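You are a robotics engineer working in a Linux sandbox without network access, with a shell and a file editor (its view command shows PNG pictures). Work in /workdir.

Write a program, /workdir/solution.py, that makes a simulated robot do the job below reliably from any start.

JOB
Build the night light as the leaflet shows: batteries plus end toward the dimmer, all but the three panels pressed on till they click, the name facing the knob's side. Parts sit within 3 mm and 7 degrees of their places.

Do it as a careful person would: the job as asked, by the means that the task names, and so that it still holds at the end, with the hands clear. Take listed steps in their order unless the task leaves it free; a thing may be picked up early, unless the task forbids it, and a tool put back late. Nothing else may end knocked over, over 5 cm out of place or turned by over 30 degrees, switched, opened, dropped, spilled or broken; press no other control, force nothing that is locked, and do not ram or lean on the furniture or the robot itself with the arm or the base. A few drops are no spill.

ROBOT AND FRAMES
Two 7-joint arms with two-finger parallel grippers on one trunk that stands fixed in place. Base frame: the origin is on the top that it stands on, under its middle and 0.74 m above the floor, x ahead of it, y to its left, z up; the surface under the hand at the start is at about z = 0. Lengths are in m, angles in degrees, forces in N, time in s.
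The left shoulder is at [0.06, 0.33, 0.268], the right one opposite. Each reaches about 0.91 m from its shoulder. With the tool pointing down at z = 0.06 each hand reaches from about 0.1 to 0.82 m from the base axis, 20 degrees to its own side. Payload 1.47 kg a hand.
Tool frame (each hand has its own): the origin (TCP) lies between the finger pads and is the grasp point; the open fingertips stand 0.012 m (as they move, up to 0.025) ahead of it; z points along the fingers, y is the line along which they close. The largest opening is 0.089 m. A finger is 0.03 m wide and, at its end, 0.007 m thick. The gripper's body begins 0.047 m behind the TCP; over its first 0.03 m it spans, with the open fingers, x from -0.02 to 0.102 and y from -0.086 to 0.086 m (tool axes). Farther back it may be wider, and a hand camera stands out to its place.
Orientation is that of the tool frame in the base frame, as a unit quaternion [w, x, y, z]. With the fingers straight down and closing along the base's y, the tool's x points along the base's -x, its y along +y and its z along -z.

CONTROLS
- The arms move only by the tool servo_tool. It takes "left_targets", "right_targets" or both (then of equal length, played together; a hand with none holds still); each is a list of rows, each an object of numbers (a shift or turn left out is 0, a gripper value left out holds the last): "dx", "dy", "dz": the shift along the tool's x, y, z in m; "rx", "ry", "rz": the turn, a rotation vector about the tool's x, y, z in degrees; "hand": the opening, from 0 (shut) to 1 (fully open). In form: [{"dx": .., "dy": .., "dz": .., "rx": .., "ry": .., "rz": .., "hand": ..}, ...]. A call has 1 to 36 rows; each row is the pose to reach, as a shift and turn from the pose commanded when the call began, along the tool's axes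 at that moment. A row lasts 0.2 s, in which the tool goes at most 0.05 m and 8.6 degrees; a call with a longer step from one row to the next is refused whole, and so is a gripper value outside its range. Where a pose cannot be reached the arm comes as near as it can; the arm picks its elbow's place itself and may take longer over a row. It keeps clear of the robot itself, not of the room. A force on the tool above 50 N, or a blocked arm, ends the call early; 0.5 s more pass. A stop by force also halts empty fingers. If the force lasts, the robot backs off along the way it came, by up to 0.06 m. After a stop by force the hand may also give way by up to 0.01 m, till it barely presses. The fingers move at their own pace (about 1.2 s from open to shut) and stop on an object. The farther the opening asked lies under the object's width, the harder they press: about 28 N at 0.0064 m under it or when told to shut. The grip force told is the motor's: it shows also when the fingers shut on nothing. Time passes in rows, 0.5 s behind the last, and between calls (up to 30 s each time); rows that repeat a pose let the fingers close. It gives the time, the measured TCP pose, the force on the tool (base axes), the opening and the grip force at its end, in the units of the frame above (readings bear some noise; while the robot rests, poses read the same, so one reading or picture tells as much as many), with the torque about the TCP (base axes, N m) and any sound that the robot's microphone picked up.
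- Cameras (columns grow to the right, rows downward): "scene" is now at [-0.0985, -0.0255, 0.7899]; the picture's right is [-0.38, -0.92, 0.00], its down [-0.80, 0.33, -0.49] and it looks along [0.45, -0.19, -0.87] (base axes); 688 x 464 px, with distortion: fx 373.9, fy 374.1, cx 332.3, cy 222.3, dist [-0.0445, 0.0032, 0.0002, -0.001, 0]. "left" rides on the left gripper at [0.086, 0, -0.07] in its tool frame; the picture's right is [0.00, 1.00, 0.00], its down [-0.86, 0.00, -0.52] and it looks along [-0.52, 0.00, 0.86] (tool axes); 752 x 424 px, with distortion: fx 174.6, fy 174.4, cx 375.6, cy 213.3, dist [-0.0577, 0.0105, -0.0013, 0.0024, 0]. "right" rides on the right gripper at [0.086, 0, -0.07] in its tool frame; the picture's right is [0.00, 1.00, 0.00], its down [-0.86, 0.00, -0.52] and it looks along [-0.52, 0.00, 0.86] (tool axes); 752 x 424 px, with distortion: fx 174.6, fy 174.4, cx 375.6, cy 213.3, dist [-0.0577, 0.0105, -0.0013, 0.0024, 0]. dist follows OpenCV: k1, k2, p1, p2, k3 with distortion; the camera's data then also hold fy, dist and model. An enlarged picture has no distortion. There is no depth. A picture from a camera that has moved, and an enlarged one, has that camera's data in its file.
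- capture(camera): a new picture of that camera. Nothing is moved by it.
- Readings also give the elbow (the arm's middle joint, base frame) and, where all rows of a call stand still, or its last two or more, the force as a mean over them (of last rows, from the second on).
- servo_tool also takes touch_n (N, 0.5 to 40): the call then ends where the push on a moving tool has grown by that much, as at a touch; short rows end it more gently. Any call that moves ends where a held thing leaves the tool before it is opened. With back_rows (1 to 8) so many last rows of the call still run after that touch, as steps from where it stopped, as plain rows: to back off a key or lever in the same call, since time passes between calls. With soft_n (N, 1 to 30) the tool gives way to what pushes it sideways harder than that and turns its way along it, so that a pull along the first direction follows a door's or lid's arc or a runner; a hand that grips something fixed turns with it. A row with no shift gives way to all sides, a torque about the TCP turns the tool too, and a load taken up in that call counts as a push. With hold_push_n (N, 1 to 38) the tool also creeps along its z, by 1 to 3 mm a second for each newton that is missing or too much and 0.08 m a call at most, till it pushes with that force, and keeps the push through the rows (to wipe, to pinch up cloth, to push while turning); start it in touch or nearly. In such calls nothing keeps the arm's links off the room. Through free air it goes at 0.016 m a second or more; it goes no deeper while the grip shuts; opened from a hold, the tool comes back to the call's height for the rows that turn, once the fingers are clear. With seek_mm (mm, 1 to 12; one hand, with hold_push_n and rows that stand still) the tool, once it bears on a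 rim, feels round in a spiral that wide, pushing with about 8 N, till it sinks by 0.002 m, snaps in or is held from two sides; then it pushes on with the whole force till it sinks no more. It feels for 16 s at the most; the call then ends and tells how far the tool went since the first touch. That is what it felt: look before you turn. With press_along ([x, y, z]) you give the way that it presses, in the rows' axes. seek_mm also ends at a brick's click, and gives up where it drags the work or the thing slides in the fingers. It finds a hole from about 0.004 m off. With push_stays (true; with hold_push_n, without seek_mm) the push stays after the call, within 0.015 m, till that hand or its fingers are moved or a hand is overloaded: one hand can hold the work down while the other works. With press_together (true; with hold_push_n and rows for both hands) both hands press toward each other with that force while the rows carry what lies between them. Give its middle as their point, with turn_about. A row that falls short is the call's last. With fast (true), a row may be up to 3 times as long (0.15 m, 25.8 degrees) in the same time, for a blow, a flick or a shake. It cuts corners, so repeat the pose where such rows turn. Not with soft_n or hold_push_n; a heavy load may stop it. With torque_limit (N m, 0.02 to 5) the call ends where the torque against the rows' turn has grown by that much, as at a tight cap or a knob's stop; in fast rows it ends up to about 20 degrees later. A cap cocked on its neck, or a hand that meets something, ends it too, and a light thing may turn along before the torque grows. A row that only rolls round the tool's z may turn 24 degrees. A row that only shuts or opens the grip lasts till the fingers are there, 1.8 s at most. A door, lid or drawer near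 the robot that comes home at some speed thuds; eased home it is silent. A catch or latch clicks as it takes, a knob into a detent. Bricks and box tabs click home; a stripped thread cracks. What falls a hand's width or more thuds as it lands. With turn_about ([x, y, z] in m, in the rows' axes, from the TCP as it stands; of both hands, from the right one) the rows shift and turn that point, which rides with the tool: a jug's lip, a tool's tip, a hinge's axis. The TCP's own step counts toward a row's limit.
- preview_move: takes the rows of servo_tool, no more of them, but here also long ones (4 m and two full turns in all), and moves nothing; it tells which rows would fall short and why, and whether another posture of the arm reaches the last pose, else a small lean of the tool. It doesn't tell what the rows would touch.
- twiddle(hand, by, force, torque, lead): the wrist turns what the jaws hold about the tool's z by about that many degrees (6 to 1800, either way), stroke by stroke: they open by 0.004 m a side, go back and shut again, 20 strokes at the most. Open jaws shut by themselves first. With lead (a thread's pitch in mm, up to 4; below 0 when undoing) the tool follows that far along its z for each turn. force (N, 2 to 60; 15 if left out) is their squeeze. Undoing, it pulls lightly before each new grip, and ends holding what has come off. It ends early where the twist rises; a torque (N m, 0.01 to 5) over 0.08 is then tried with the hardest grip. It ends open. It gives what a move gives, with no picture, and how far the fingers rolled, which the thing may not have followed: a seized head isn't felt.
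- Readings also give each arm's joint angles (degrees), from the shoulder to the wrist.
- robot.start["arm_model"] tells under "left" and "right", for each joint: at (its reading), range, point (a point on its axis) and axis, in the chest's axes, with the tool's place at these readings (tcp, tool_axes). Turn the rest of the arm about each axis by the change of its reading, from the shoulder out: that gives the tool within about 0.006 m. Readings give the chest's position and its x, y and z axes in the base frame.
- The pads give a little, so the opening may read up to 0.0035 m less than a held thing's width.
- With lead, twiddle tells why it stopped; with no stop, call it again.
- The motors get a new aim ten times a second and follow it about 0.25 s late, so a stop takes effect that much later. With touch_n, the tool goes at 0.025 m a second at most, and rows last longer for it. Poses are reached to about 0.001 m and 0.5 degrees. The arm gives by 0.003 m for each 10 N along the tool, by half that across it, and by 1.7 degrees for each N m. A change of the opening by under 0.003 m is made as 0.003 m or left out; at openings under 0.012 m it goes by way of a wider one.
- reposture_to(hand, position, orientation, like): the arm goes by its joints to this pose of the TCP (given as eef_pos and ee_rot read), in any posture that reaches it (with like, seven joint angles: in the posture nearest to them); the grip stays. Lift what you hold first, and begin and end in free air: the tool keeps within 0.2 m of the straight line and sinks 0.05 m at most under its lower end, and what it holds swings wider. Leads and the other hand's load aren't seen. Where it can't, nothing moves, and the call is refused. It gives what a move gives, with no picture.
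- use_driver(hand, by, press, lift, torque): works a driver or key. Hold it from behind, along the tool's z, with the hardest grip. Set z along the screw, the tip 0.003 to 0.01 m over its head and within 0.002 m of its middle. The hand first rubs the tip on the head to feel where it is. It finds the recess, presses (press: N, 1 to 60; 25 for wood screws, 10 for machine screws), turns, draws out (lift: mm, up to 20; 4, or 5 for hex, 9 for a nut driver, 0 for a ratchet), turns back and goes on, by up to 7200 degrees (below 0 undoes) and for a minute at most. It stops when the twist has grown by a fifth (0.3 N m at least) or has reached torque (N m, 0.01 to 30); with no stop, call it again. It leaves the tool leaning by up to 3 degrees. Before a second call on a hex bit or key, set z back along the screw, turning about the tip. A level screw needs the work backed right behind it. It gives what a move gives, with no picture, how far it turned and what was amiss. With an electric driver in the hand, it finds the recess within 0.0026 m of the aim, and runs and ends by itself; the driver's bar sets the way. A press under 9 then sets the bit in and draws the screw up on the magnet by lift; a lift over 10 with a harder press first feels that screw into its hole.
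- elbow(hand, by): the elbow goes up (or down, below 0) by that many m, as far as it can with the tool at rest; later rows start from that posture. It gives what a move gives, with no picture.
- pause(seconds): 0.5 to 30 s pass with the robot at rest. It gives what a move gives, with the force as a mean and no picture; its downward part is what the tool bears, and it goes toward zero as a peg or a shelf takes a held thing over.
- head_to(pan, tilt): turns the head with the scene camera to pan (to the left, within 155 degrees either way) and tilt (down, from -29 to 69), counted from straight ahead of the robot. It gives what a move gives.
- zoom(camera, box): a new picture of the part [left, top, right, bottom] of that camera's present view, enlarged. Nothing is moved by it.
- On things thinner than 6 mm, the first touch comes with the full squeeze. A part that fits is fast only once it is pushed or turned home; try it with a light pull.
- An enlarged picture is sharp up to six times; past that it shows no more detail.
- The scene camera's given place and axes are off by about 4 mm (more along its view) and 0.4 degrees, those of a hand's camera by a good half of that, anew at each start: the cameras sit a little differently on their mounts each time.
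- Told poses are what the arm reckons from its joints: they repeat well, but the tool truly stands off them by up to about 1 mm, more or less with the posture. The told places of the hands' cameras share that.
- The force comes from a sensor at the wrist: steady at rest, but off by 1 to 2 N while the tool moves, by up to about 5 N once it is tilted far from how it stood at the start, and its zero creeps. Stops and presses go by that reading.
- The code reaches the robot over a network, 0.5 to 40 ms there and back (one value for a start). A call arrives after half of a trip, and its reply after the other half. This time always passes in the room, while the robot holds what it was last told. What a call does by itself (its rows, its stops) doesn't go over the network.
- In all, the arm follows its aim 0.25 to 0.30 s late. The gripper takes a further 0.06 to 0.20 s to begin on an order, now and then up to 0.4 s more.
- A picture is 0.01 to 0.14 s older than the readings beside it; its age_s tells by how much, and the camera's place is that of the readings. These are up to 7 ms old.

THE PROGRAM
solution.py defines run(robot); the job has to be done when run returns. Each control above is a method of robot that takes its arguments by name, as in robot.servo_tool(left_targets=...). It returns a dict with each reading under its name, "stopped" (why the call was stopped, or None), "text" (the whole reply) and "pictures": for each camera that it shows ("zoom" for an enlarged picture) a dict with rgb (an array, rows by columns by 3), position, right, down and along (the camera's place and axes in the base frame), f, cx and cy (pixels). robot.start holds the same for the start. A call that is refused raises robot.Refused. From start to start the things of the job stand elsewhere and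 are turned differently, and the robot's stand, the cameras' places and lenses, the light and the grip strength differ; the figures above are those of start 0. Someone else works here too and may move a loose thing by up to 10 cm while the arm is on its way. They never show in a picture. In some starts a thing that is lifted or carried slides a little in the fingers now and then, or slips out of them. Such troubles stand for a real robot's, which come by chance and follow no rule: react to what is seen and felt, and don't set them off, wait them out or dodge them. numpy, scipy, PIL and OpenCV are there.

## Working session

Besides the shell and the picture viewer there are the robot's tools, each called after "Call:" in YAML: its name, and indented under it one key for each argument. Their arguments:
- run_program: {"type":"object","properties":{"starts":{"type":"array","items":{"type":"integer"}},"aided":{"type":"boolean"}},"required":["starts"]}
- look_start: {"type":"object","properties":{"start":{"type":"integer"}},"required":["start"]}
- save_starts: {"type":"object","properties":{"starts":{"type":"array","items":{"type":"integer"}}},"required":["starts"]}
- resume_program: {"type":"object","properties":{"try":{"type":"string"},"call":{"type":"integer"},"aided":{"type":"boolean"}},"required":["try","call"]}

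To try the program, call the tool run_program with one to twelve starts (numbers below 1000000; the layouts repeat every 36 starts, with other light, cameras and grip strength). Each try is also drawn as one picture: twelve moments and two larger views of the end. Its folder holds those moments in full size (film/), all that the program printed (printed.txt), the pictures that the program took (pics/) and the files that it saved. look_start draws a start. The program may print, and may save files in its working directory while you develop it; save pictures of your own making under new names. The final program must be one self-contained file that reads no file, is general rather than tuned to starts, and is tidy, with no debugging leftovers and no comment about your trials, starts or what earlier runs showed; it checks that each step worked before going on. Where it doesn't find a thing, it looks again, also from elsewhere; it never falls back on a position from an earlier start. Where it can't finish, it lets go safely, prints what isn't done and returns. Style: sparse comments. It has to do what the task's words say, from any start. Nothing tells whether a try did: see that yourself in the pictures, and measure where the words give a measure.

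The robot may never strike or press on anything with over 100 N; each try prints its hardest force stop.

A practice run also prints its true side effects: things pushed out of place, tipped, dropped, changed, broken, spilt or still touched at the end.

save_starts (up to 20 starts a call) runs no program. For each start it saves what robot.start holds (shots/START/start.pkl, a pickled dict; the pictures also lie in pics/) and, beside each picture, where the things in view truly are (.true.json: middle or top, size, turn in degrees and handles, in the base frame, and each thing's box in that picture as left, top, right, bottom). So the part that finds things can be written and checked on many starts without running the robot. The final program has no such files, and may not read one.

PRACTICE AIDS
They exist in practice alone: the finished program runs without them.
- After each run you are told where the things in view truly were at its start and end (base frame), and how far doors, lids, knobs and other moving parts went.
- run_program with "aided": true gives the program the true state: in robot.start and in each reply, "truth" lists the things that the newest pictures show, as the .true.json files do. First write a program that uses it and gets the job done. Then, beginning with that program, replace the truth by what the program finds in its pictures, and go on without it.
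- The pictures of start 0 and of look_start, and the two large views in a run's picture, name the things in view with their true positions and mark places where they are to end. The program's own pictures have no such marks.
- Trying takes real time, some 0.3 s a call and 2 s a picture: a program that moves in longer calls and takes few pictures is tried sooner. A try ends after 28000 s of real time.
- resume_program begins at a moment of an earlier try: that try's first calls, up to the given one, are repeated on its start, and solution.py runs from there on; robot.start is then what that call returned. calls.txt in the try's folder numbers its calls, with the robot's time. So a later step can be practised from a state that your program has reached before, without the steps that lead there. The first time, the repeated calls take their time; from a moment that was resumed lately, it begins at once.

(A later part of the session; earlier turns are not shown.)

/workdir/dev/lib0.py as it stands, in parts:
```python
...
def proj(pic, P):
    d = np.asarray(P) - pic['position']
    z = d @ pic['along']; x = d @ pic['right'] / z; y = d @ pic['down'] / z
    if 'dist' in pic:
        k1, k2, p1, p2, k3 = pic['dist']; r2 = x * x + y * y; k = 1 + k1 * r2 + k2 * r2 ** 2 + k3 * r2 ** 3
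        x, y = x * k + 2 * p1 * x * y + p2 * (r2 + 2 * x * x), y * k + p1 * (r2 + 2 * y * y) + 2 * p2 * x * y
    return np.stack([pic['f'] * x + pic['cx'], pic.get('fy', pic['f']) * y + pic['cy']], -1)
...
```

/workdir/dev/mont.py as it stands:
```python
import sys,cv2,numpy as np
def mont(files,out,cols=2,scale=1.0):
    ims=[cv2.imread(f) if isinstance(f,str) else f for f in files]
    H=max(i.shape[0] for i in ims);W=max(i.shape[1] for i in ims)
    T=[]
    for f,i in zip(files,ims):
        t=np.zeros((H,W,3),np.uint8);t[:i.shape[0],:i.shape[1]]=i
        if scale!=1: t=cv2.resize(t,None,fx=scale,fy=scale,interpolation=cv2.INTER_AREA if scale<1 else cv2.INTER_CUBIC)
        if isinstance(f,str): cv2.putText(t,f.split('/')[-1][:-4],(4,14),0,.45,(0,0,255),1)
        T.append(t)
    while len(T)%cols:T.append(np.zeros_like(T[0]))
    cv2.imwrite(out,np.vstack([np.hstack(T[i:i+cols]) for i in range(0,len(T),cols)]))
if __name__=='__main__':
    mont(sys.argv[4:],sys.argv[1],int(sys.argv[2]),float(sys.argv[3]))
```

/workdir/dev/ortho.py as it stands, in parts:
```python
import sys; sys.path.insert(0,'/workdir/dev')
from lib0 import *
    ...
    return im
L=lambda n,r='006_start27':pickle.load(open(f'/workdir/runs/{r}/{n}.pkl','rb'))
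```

View /workdir/pics/m.png

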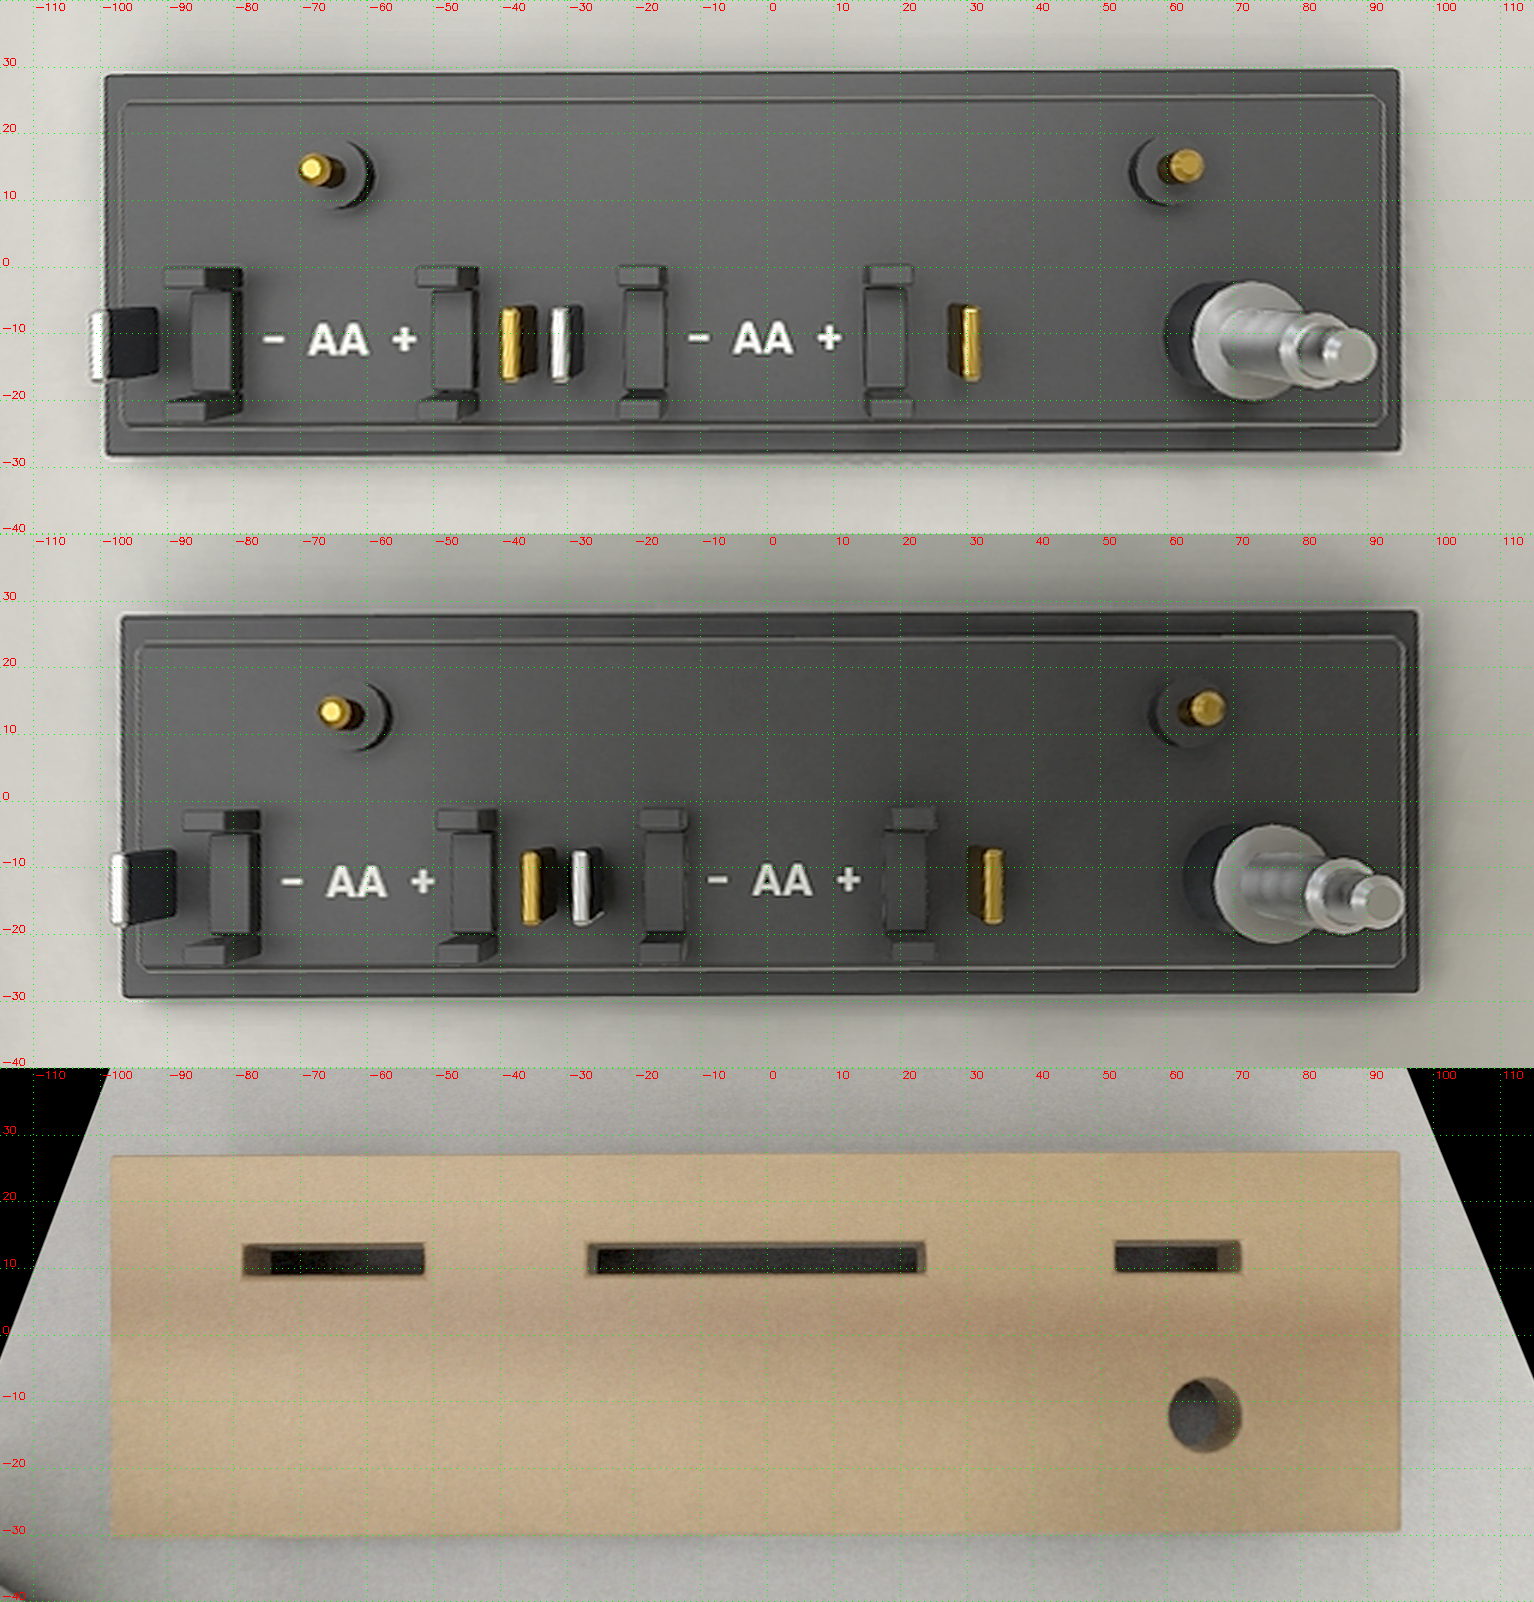

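```bash
cd /workdir; cat > src/a_geom.py <<'E'
"""Builds the night light: batteries, light strip, cover, knob and three panels."""
import itertools

import cv2
import numpy as np
from scipy.spatial.transform import Rotation

MM = 0.001


# ---------------------------------------------------------------- frames

def unit(v):
    return v / np.maximum(np.linalg.norm(v, axis=-1, keepdims=True), 1e-12)


def frame(xyz=(0, 0, 0), rotation=None):
    T = np.eye(4)
    T[:3, 3] = xyz
    if rotation is not None:
        T[:3, :3] = rotation
    return T


def turn(axis, degrees):
    vector = np.eye(3)["xyz".index(axis)] * degrees
    return Rotation.from_rotvec(vector, degrees=True).as_matrix()


def flat(x, y, z=0.0, yaw=0.0):
    return frame((x, y, z), turn("z", yaw))


def inv(T):
    return frame(-T[:3, :3].T @ T[:3, 3], T[:3, :3].T)


def apply(T, points):
    return np.asarray(points, float) @ T[:3, :3].T + T[:3, 3]


def twist(v):
    return frame(v[:3], Rotation.from_rotvec(v[3:]).as_matrix())


def untwist(T):
    return np.r_[T[:3, 3], Rotation.from_matrix(T[:3, :3]).as_rotvec()]


def yaw_of(T):
    return float(np.degrees(np.arctan2(T[1, 0], T[0, 0])))


def wrap(degrees):
    return (degrees + 180.0) % 360.0 - 180.0


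def raised(T, height):
    return frame((0, 0, height)) @ T


def gap_between(A, B):
    d = untwist(inv(A) @ B)
    return float(np.linalg.norm(d[:3])), float(np.degrees(np.linalg.norm(d[3:])))
E
cat > src/b_solids.py <<'E'


# ---------------------------------------------------------------- shapes

COLOURS = {
    "table": (185, 185, 185), "black": (55, 55, 55), "brass": (190, 145, 45),
    "steel": (170, 170, 170), "print": (205, 205, 205), "wood": (178, 142, 96),
    "hole": (60, 48, 34), "white": (220, 220, 220), "led": (220, 180, 65),
    "cell": (45, 80, 168), "pink": (190, 110, 135), "yellow": (178, 157, 50),
    "sky": (100, 152, 200), "hand": (30, 30, 30), "skip": (0, 0, 0),
}
KINDS = list(COLOURS)
KIND = {name: i for i, name in enumerate(KINDS)}
DARK_KINDS = ("black", "hole", "hand")


def contrast_table():
    """The RGB weights that best tell each kind from each other kind; zero where none do."""
    table = np.zeros((len(KINDS), len(KINDS), 3))
    for a, b in itertools.permutations(KINDS, 2):
        step = np.subtract(COLOURS[a], COLOURS[b], dtype=float)
        dark = (a in DARK_KINDS) + (b in DARK_KINDS)
        if dark == 0:
            step -= 0.9 * step.mean()
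        if dark < 2 and "skip" not in (a, b) and np.linalg.norm(step) > 30:
            table[KIND[a], KIND[b]] = unit(step)
    return table


CONTRAST = contrast_table()


class Solid:
    """A convex prism, given in mm by its anticlockwise outline and its two heights."""

    def __init__(self, kind, outline, z0, z1, place=np.eye(4), pitch=2.5, edges=True):
        self.kind = KIND[kind]
        outline = np.asarray(outline, float) * MM
        count = len(outline)
        low = apply(place, np.c_[outline, np.full(count, z0 * MM)])
        high = apply(place, np.c_[outline, np.full(count, z1 * MM)])
        up = place[:3, 2]
        sides = unit(np.cross(np.roll(low, -1, 0) - low, up))
        self.corners = np.vstack([low, high])
        self.normals = np.vstack([sides, -up, up])
        self.offsets = np.r_[np.sum(sides * low, 1), -up @ low[0], up @ high[0]]
        samples = [np.zeros((0, 12))]
        for i in range(count if edges else 0):
            j = (i + 1) % count
            for a, b, n1, n2 in ((low[i], low[j], sides[i], -up), (high[i], high[j], sides[i], up),
                                 (low[i], high[i], sides[i], sides[i - 1])):
                length = np.linalg.norm(b - a)
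                if length > 0.6 * MM:
                    n = max(1, int(length / (pitch * MM)))
                    points = a + np.outer((np.arange(n) + 0.5) / n, b - a)
                    samples.append(np.c_[points, np.tile(np.r_[unit(b - a), n1, n2], (n, 1))])
        self.samples = np.vstack(samples)

    def depth(self, eye, rays):
        slope = rays @ self.normals.T
        t = (self.offsets - self.normals @ eye) / np.where(np.abs(slope) < 1e-12, 1e-12, slope)
        enter = np.where(slope < 0, t, -np.inf).max(1)
        leave = np.where(slope < 0, np.inf, t).min(1)
        return np.where((enter < leave) & (enter > 0), enter, np.inf)

    def distance(self, points):
        """Never more than the true distance; below zero inside."""
        return (points @ self.normals.T - self.offsets).max(-1)


def rectangle(x0, x1, y0, y1):
    return [(x0, y0), (x1, y0), (x1, y1), (x0, y1)]


def circle(x, y, radius, count=24, start=0.0, sweep=360.0):
    angles = np.radians(start + np.linspace(0, sweep, count, endpoint=sweep < 360))
    return np.c_[x + radius * np.cos(angles), y + radius * np.sin(angles)]


def block(kind, x, y, length, width, z0, z1, **options):
    outline = rectangle(x - length / 2, x + length / 2, y - width / 2, y + width / 2)
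    return Solid(kind, outline, z0, z1, **options)


def post(kind, x, y, radius, z0, z1, count=24, **options):
    return Solid(kind, circle(x, y, radius, count), z0, z1, **options)


def first_hit(eye, rays, groups):
    """Kind and depth of what each ray meets first; groups hold (solids, pose)."""
    depth = np.full(len(rays), np.inf)
    kind = np.full(len(rays), KIND["table"])
    for solids, pose in groups:
        local_eye, local_rays = apply(inv(pose), eye), rays @ pose[:3, :3]
        for solid in solids:
            d = solid.depth(local_eye, local_rays)
            nearer = d < depth
            depth[nearer], kind[nearer] = d[nearer], solid.kind
    return kind, depth


# ---------------------------------------------------------------- fitting shapes to pictures

class View:
    """An undistorted picture with its camera's pose (x right, y down, z ahead)."""

    def __init__(self, rgb, pose, focal, centre, hiders=()):
        self.rgb, self.pose, self.focal = rgb, pose, focal
        self.centre, self.hiders = np.asarray(centre, float), list(hiders)
        self.smooth = cv2.GaussianBlur(rgb, (0, 0), 0.7)

    @property
    def eye(self):
        return self.pose[:3, 3]

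    def pixels(self, points):
        local = (np.asarray(points) - self.eye) @ self.pose[:3, :3]
        return self.centre + self.focal * local[..., :2] / np.maximum(local[..., 2:], 1e-4)

    def rays(self, pixels):
        xy = (np.asarray(pixels, float) - self.centre) / self.focal
        return unit(np.concatenate([xy, np.ones_like(xy[..., :1])], -1) @ self.pose[:3, :3].T)

    def on_level(self, pixels, z):
        rays = self.rays(pixels)
        return self.eye + rays * ((z - self.eye[2]) / np.minimum(rays[..., 2:], -1e-3))

    def contains(self, pixels, margin=0.0):
        size = np.array(self.rgb.shape[1::-1]) - 1
        return np.all((pixels >= margin) & (pixels <= size - margin), -1)

    def sample(self, pixels, image=None):
        pixels = pixels.astype(np.float32)
        image = self.smooth if image is None else image
        return cv2.remap(image, pixels[..., 0], pixels[..., 1], cv2.INTER_LINEAR,
                         borderMode=cv2.BORDER_REPLICATE)


def outline_in(view, solids, pose, others=()):
    """The points of the solids' outlines that this view should show as edges."""
    samples = np.vstack([s.samples for s in solids])
    owner = np.repeat(np.arange(len(solids)), [len(s.samples) for s in solids])
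    sight = samples[:, :3] - apply(inv(pose), view.eye)
    keep = np.sum(sight * samples[:, 6:9], 1) * np.sum(sight * samples[:, 9:], 1) < 0
    keep &= view.contains(view.pixels(apply(pose, samples[:, :3])), 3)
    index = np.flatnonzero(keep)
    samples, sight = samples[index], sight[index]
    out = unit(np.cross(samples[:, 3:6], sight))
    out *= np.sign(np.sum(out * (samples[:, 6:9] + samples[:, 9:]), 1))[:, None]
    points, out = apply(pose, samples[:, :3]), out @ pose[:3, :3].T
    offsets = np.array([-0.25, 0.25, -0.6, 1.2])[:, None, None] * MM
    rays = unit(points + offsets * out - view.eye).reshape(-1, 3)
    groups = [(solids, pose), *others, *view.hiders]
    kind, depth = (a.reshape(4, -1) for a in first_hit(view.eye, rays, groups))
    own = np.array([s.kind for s in solids])[owner[index]]
    distance = np.linalg.norm(sight, axis=1)
    weights = CONTRAST[own, kind[1]]
    keep = (kind[0] == own) & (kind[2] == own) & (kind[1] == kind[3]) & weights.any(1)
    keep &= depth[1] > distance - 1.5 * MM
    return dict(point=samples[keep, :3], tangent=samples[keep, 3:6], out=out[keep],
                weights=weights[keep], owner=owner[index][keep], index=index[keep])


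def find_edges(view, outline, pose, reach):
    """Adds to an outline the planes through the eye in which its edges were found."""
    points = apply(pose, outline["point"])
    tangent = outline["tangent"] @ pose[:3, :3].T
    at = view.pixels(points)
    along = unit(view.pixels(points + MM * tangent) - at)
    across = along[:, ::-1] * (1, -1)
    scale = np.sum((view.pixels(points + MM * outline["out"]) - at) * across, 1) / MM
    across, scale = across * np.sign(scale)[:, None], np.abs(scale)
    span = np.maximum(reach * scale, 2.0)
    stride = max(0.5, np.median(span) / 24)
    half = max(2, int(round(min(0.5 * MM * np.median(scale), 2.0) / stride)))
    count = int(min(span.max(), 2 * np.median(span)) / stride) + half + 1
    steps = np.arange(-count, count + 1) * stride
    line = at[:, None] + steps[:, None] * across[:, None]
    side = np.clip(0.5 * MM * scale, 0.5, 2.5)[:, None, None] * along[:, None]
    profile = sum(view.sample(line + k * side) for k in (-1, 0, 1)) / 3
    signal = np.einsum("nkc,nc->nk", profile, outline["weights"])
    kernel = np.r_[np.ones(half), 0, -np.ones(half)][None] / half
    response = cv2.filter2D(signal, -1, kernel, borderType=cv2.BORDER_REPLICATE)
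    peak = (response >= np.roll(response, 1, 1)) & (response > np.roll(response, -1, 1))
    peak &= (np.abs(steps) <= span[:, None]) & view.contains(line, 1)
    peak[:, :half] = peak[:, -half:] = False
    merit = np.minimum(response, 40) + 0.15 * response
    merit = np.where(peak, merit * (1 - 0.5 * (steps / span[:, None]) ** 2), -1)
    rows, best = np.arange(len(at)), np.clip(merit.argmax(1), 1, len(steps) - 2)
    before, top, after = (response[rows, best + k] for k in (-1, 0, 1))
    shift = 0.5 * (before - after) / np.minimum(before - 2 * top + after, -1e-6)
    found = at + (steps[best] + np.clip(shift, -1, 1) * stride)[:, None] * across
    plane = unit(np.cross(view.rays(found), view.rays(found + along))) @ view.pose[:3, :3]
    seen = (merit[rows, best] > 0) & (top > 8)
    return dict(outline, plane=plane, seen=seen, grain=np.maximum(0.12 * MM, 0.35 / scale))


def edge_errors(edges, pose_in_camera):
    """Misses of the edges in m, and how they change with the thing's and the camera's pose."""
    plane = edges["plane"]
    in_camera = apply(pose_in_camera, edges["point"])
    local = plane @ pose_in_camera[:3, :3]
    by_thing = np.c_[local, np.cross(edges["point"], local)]
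    by_camera = -np.c_[plane, np.cross(in_camera, plane)]
    return np.sum(plane * in_camera, 1), by_thing, by_camera


def robust_weights(edges, error, width):
    width = np.maximum(width, 4 * edges["grain"])
    return edges["seen"] * np.clip(1 - (error / width) ** 2, 0, 1) ** 2 / (3 * edges["grain"]) ** 2


def spread(mm, degrees):
    return np.r_[np.multiply(mm, MM), np.radians(degrees)]


class Fit:
    def __init__(self, pose, score=0.0, count=0, shares=None, covariance=None):
        self.pose, self.score, self.count = pose, score, count
        self.shares, self.covariance = shares or {}, covariance


def fit_pose(views, solids, guess, freedom, reaches=(5, 3, 1.5, 0.8), others=()):
    """Moves the solids from guess, as far as freedom lets them, onto the views' edges."""
    pose, stiffness = guess, np.diag(1 / freedom ** 2)
    for reach in np.multiply(reaches, MM):
        found = []
        for view in views:
            outline = outline_in(view, solids, pose, others)
            if len(outline["point"]):
                found.append((view, find_edges(view, outline, pose, reach)))
        if not found:
            return Fit(pose)
        for width in reach * np.array([1.5, 1.0, 0.7, 0.5, 0.5]):
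            H, g = stiffness.copy(), stiffness @ untwist(inv(guess) @ pose)
            for view, edges in found:
                error, J, _ = edge_errors(edges, inv(view.pose) @ pose)
                weighted = J.T * robust_weights(edges, error, width)
                H, g = H + weighted @ J, g + weighted @ error
            pose = pose @ twist(-np.linalg.solve(H, g))
    good, kinds = [], []
    for view, edges in found:
        error = edge_errors(edges, inv(view.pose) @ pose)[0]
        good.append(edges["seen"] & (np.abs(error) < np.maximum(0.45 * MM, 2.5 * edges["grain"])))
        kinds.append(np.array([s.kind for s in solids])[edges["owner"]])
    good, kinds = np.concatenate(good), np.concatenate(kinds)
    shares = {KINDS[k]: good[kinds == k].mean() for k in set(kinds) if np.sum(kinds == k) >= 6}
    return Fit(pose, good.mean(), int(good.sum()), shares, np.linalg.inv(H))
E
cat > dev/meas.py <<'E'
import sys,pickle; sys.path.insert(0,'/workdir/dev')
exec(open('/workdir/src/a_geom.py').read()+open('/workdir/src/b_solids.py').read())
from scipy.optimize import least_squares
np.set_printoptions(precision=2,suppress=True,linewidth=170)
def L(n,r='006_start27'):
    p=pickle.load(open(f'/workdir/runs/{r}/{n}.pkl','rb'))
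    R=Rotation.from_matrix(np.c_[p['right'],p['down'],p['along']]).as_matrix()
    v=View(p['rgb'].astype(np.float32),frame(p['position'],R),p['f'],(p['cx'],p['cy'])); v.told=v.pose.copy(); v.name=n; v.tcp=p.get('tcp')
    return v
def draw(v,solids,pose,reach=1.0,others=(),gam=0.7):
    im=(255*(np.clip(v.rgb[:,:,::-1],0,255)/255)**gam).astype(np.uint8).copy()
    o=outline_in(v,solids,pose,others)
    if len(o['point'])==0: return im
    e=find_edges(v,o,pose,reach*MM); err=edge_errors(e,inv(v.pose)@pose)[0]
    for u,s,r in zip(v.pixels(apply(pose,o['point'])),e['seen'],err):
        cv2.circle(im,tuple(int(round(a*16)) for a in u),14,(0,255,0) if s and abs(r)<.3*MM else (0,160,255) if s else (0,0,255),-1,cv2.LINE_AA,4)
    return im
def bundle(views,build,dims,pose,cam=np.zeros(6),free=(),freecam=True,reaches=(4,2.5,1.5,1,.7,.7),pfree=spread((50,50,.01),(.01,.01,20)),perview=0.0,others=()):
    dims=dict(dims); guess=pose; PV=np.zeros((len(views),3))
    for reach in reaches:
        S=build(dims); F=[]
        for v,pv in zip(views,PV):
            v.pose=frame(pv)@v.told@twist(cam); o=outline_in(v,S,pose,others); F.append(find_edges(v,o,pose,reach*MM))
        base=np.vstack([s.samples for s in S])[:,:3]; D=[]
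        for k in free:
            for h in(1e-3,-1e-3):
                A=np.vstack([s.samples for s in build({**dims,k:dims[k]+h})])[:,:3]
                if A.shape==base.shape and np.abs(A-base).max()<1e-4: D.append((A-base)/h);break
            else: raise Exception(k)
        D=np.array(D).reshape(len(free),len(base),3); dd=np.zeros(len(free)); nv=len(views); n=12+len(free)+3*nv
        for w in reach*MM*np.array([1.5,1,.7,.5,.5]):
            pri=np.r_[1/pfree**2,1/spread((3,3,3),(.4,.4,.4))**2*(1 if freecam else 1e12),np.full(len(free),1/3**2),np.full(3*nv,1/max(perview*MM,1e-8)**2)]
            H=np.diag(pri); g=pri*np.r_[untwist(inv(guess)@pose),cam if freecam else 0*cam,dd,PV.ravel()]; E=[]
            for i,(v,e) in enumerate(zip(views,F)):
                v.pose=frame(PV[i])@v.told@twist(cam); Dv=D[:,e['index']]
                e2=dict(e,point=e['point']+np.einsum('k,knc->nc',dd,Dv)); err,Jt,Jc=edge_errors(e2,inv(v.pose)@pose)
                Jv=np.zeros((len(err),3*nv)); Jv[:,3*i:3*i+3]=-e['plane']@v.pose[:3,:3].T
                J=np.c_[Jt,Jc,np.einsum('nc,knc->nk',Jt[:,:3],Dv),Jv]; W=robust_weights(e,err,w); H+=(J.T*W)@J; g+=(J.T*W)@err; E.append((np.sqrt(np.sum(W*err**2)/W.sum())*1e3,(W>0).mean()))
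            x=-np.linalg.solve(H,g); pose=pose@twist(x[:6]); cam=cam+x[6:12]; dd+=x[12:12+len(free)]; PV+=x[12+len(free):].reshape(-1,3)
        for k,d in zip(free,dd): dims[k]+=d
    sd=np.sqrt(np.diag(np.linalg.inv(H)))
    print('pose',pose[:3,3]*1e3,round(yaw_of(pose),2),'cam',cam[:3]*1e3,np.degrees(cam[3:]));print('rms',np.array(E).T)
    if perview: print('pv',PV.T*1e3)
    print({k:(round(float(dims[k]),2),round(float(s),2)) for k,s in zip(free,sd[12:])})
    return pose,cam,dims
E
cat > dev/m_base.py <<'E'
from meas import *
from mont import mont
def build(d):
    S=[block('black',0,0,d['L'],d['W'],d['z0'],d['h1'],pitch=3),block('black',0,0,189,49.5,d['h1'],d['h2'],edges=False)]
    for x in(d['p1'],d['p2']):
        S+=[post('black',x,d['py'],5,d['h2'],d['h2']+2.5,12,edges=False),post('brass',x,d['py'],d['pr'],d['h2']+2.5,d['ph'],16)]
    for k,kind in(('c1','steel'),('c2','brass'),('c3','steel'),('c4','brass')):
        S+=[block(kind,d[k],d['by'],d['ct'],d['cw'],d['ch']-0.8,d['ch'],pitch=1.5),block('skip',d[k],d['by'],d['ct'],d['cw'],d['h2'],d['ch']-0.8,edges=False)]
    for x in(d['t1'],d['t2']):
        z=d['h2']
        S+=[block('print',x+d['tm'],d['ty'],3,.9,z,z+.05,pitch=1),block('print',x+d['tp'],d['ty'],3.3,.9,z,z+.05,pitch=1),block('print',x+d['tp'],d['ty'],.9,3.3,z,z+.05,pitch=1)]
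        for c in(-18,18):
            S+=[block('black',x+c,d['by']+s*9.5,6.5,3,z,z+14,edges=False) for s in(-1,1)]
    S+=[post('black',d['dx'],d['dy'],8,d['h2'],d['d1']-1,edges=False),post('steel',d['dx'],d['dy'],d['r1'],d['d1']-1,d['d1']),post('steel',d['dx'],d['dy'],d['r2'],d['d1'],d['d2']),post('steel',d['dx'],d['dy'],d['r3'],d['d2'],d['d3'])]
    return S
d=dict(L=196,W=58,z0=0,h1=5,h2=9,p1=-60,p2=60,py=13,pr=2.5,ph=18,c1=-91,c2=-33,c3=-27,c4=31,by=-11,ct=2.4,cw=10,ch=22,t1=-62,t2=2,tm=-9.8,tp=9.8,ty=-11,dx=68,dy=-11,d1=22,d2=42,d3=52,r1=8,r2=4.5,r3=3)
V=[L(f'base{k}') for k in(0,1,2,3,4,5,6,9,10)]+[L(f'base{k}_{j}') for k in(0,5,6) for j in range(3)]
pose,cam,_=bundle(V,build,d,flat(.247,-.062,0,77))
pose,cam,d=bundle(V,build,d,pose,cam,free=[k for k in d if k not in('t1','z0')],reaches=(2.5,2,1.5,1,1,.7,.7),perview=.1)
mont([draw(v,build(d),pose) for v in V[9:]+V[3:5]+V[8:9]],'/workdir/pics/m.png',3,.9)
E
cd dev; time python3 m_base.py
```

```text
pose [246.81 -62.57  -0.  ] 77.11 cam [ 1.05 -0.23  2.1 ] [ 0.1  -0.06  0.11]
rms [[0.1  0.19 0.13 0.18 0.16 0.09 0.16 0.13 0.25 0.12 0.12 0.14 0.1  0.09 0.1  0.11 0.08 0.13]
 [0.76 0.71 0.77 0.77 0.67 0.81 0.7  0.81 0.81 0.83 0.76 0.81 0.79 0.76 0.82 0.57 0.5  0.67]]
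{}Traceback (most recent call last):
  File "/workdir/dev/m_base.py", line 19, in <module>
    pose,cam,d=bundle(V,build,d,pose,cam,free=[k for k in d if k not in('t1','z0')],reaches=(2.5,2,1.5,1,1,.7,.7),perview=.1)
               ~~~~~~^^^^^^^^^^^^^^^^^^^^^^^^^^^^^^^^^^^^^^^^^^^^^^^^^^^^^^^^^^^^^^^^^^^^^^^^^^^^^^^^^^^^^^^^^^^^^^^^^^^^^^^^
  File "/workdir/dev/meas.py", line 29, in bundle
    else: raise Exception(k)
          ^^^^^^^^^^^^^^^^^^
Exception: d2

real	0m1.894s
user	0m2.555s
sys	0m0.182s
```

View /workdir/pics/m.png

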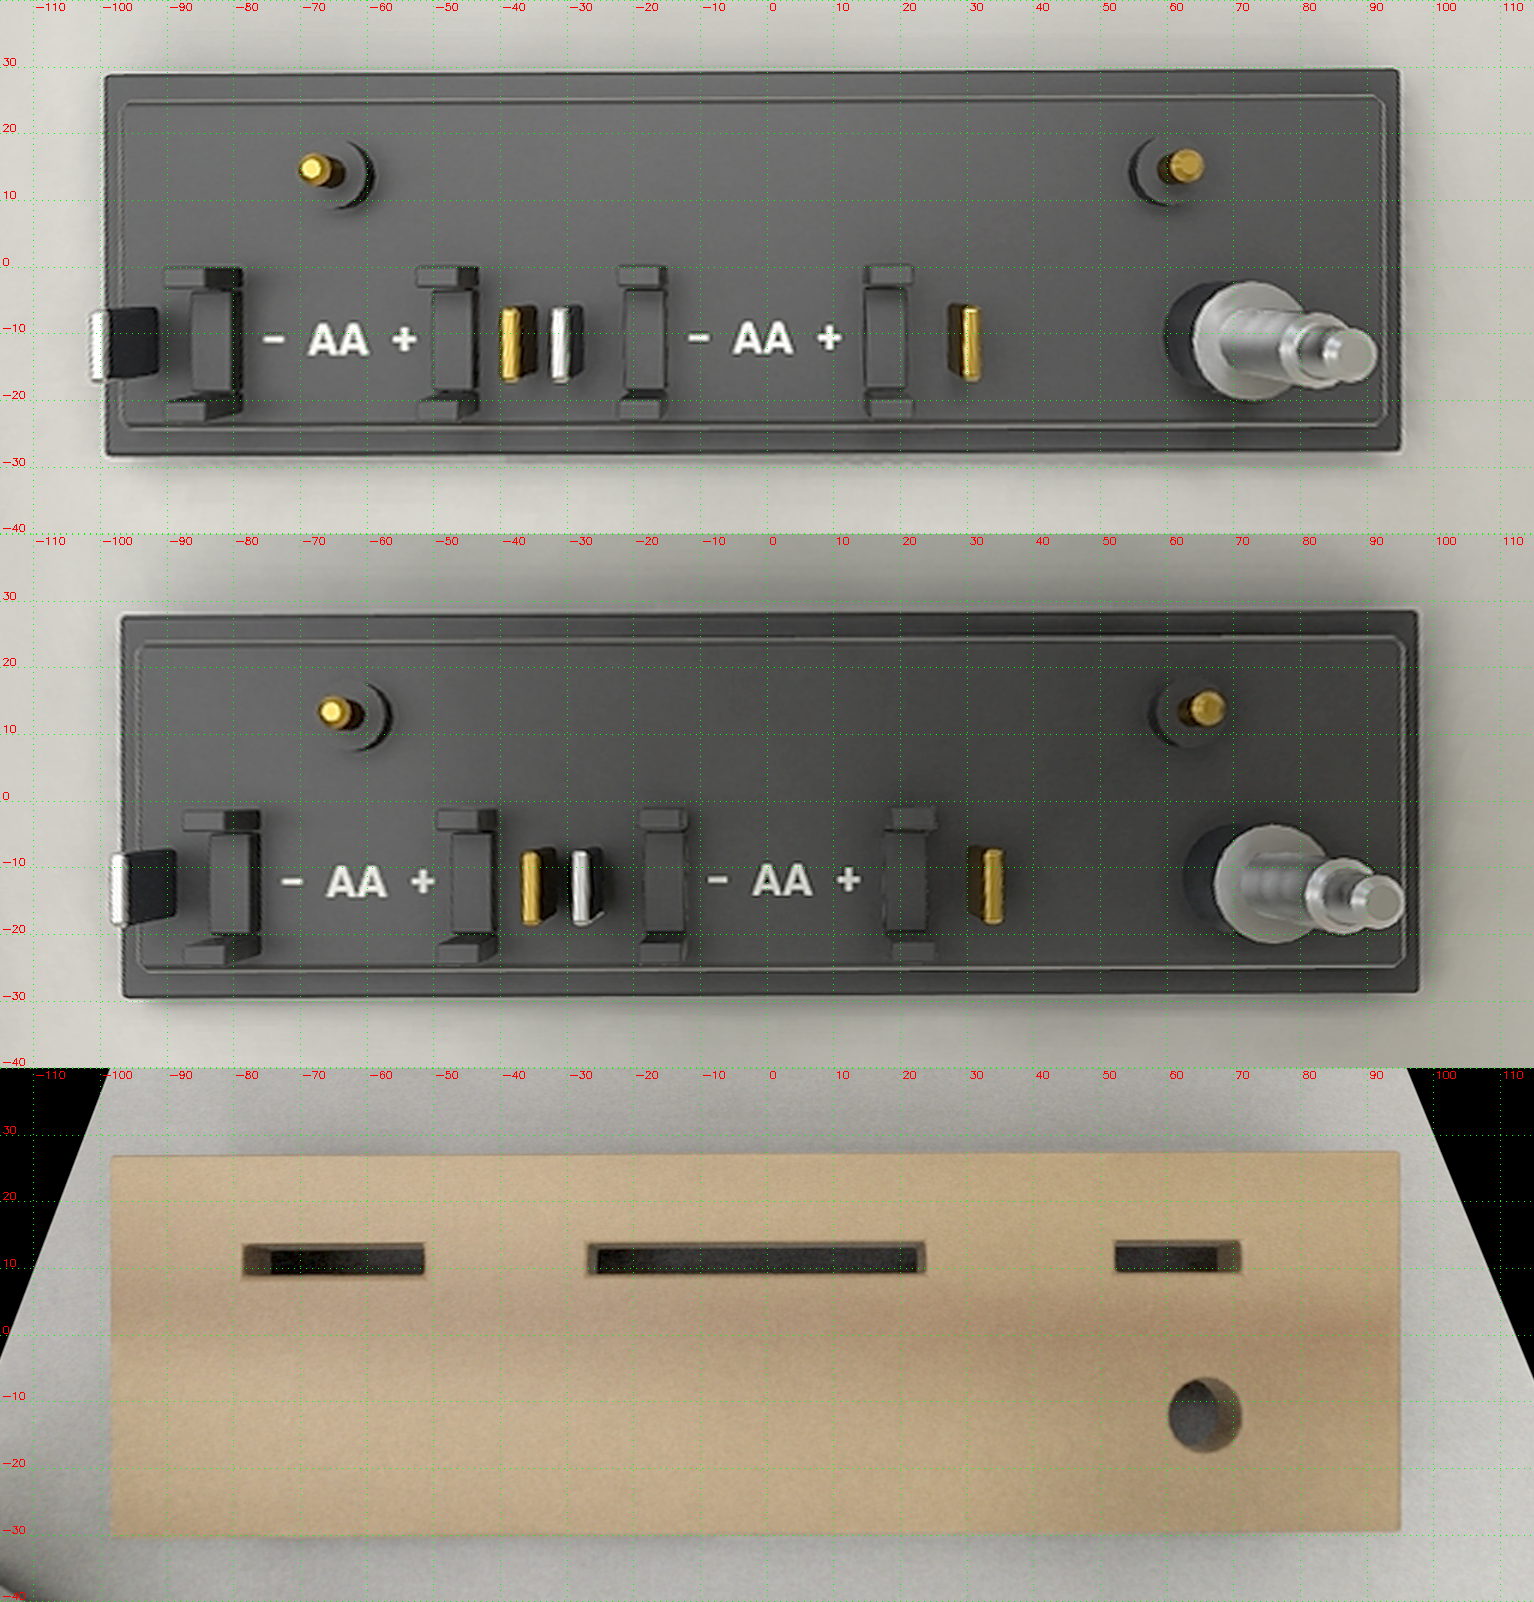

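```bash
cd /workdir/dev; sed -i 's/n = max(1, int(length \/ (pitch \* MM)))/n = max(1, int(length \/ (pitch * MM) + 0.37))/' ../src/b_solids.py; time python3 m_base.py
```

```text
pose [246.81 -62.55  -0.  ] 77.1 cam [ 1.09 -0.23  2.09] [ 0.1  -0.07  0.11]
rms [[0.1  0.19 0.13 0.19 0.17 0.1  0.16 0.13 0.25 0.12 0.12 0.14 0.1  0.09 0.1  0.11 0.09 0.13]
 [0.75 0.69 0.76 0.77 0.66 0.8  0.69 0.8  0.8  0.83 0.77 0.81 0.79 0.74 0.81 0.55 0.51 0.67]]
{}
pose [246.77 -62.67  -0.  ] 77.07 cam [ 1.49 -0.6   2.4 ] [ 0.05 -0.16  0.1 ]
rms [[0.07 0.11 0.1  0.11 0.11 0.06 0.11 0.12 0.13 0.06 0.07 0.06 0.06 0.07 0.06 0.13 0.13 0.11]
 [0.92 0.87 0.92 0.88 0.85 0.93 0.89 0.92 0.91 0.91 0.89 0.93 0.93 0.9  0.93 0.87 0.83 0.91]]
pv [[ 0.04 -0.02  0.08 -0.08 -0.03  0.04  0.07 -0.05 -0.37  0.03  0.03  0.05  0.04  0.04  0.02  0.   -0.    0.12]
 [ 0.27 -0.09  0.04  0.01  0.12  0.   -0.08  0.05 -0.14 -0.07  0.01  0.07  0.1   0.07  0.01 -0.09 -0.15 -0.12]
 [ 0.05  0.05 -0.02  0.01 -0.03 -0.04 -0.04 -0.02  0.1   0.06  0.1   0.05 -0.05 -0.06 -0.03  0.01 -0.04 -0.1 ]]
{'L': (195.93, 0.13), 'W': (57.93, 0.05), 'h1': (4.49, 0.2), 'h2': (10.54, 0.15), 'p1': (-58.4, 0.08), 'p2': (58.64, 0.09), 'py': (12.39, 0.06), 'pr': (3.1, 0.05), 'ph': (20.91, 0.25), 'c1': (-90.14, 0.13), 'c2': (-32.43, 0.07), 'c3': (-25.78, 0.06), 'c4': (29.77, 0.07), 'by': (-11.12, 0.04), 'ct': (1.57, 0.09), 'cw': (9.45, 0.08), 'ch': (24.05, 0.19), 't2': (0.0, 0.07), 'tm': (-7.76, 0.09), 'tp': (11.3, 0.06), 'ty': (-10.92, 0.03), 'dx': (68.02, 0.07), 'dy': (-11.02, 0.03), 'd1': (22.78, 0.17), 'd2': (40.87, 0.26), 'd3': (48.08, 0.28), 'r1': (7.94, 0.03), 'r2': (4.47, 0.06), 'r3': (3.04, 0.08)}
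real	0m5.191s
user	0m6.888s
sys	0m0.208s
```

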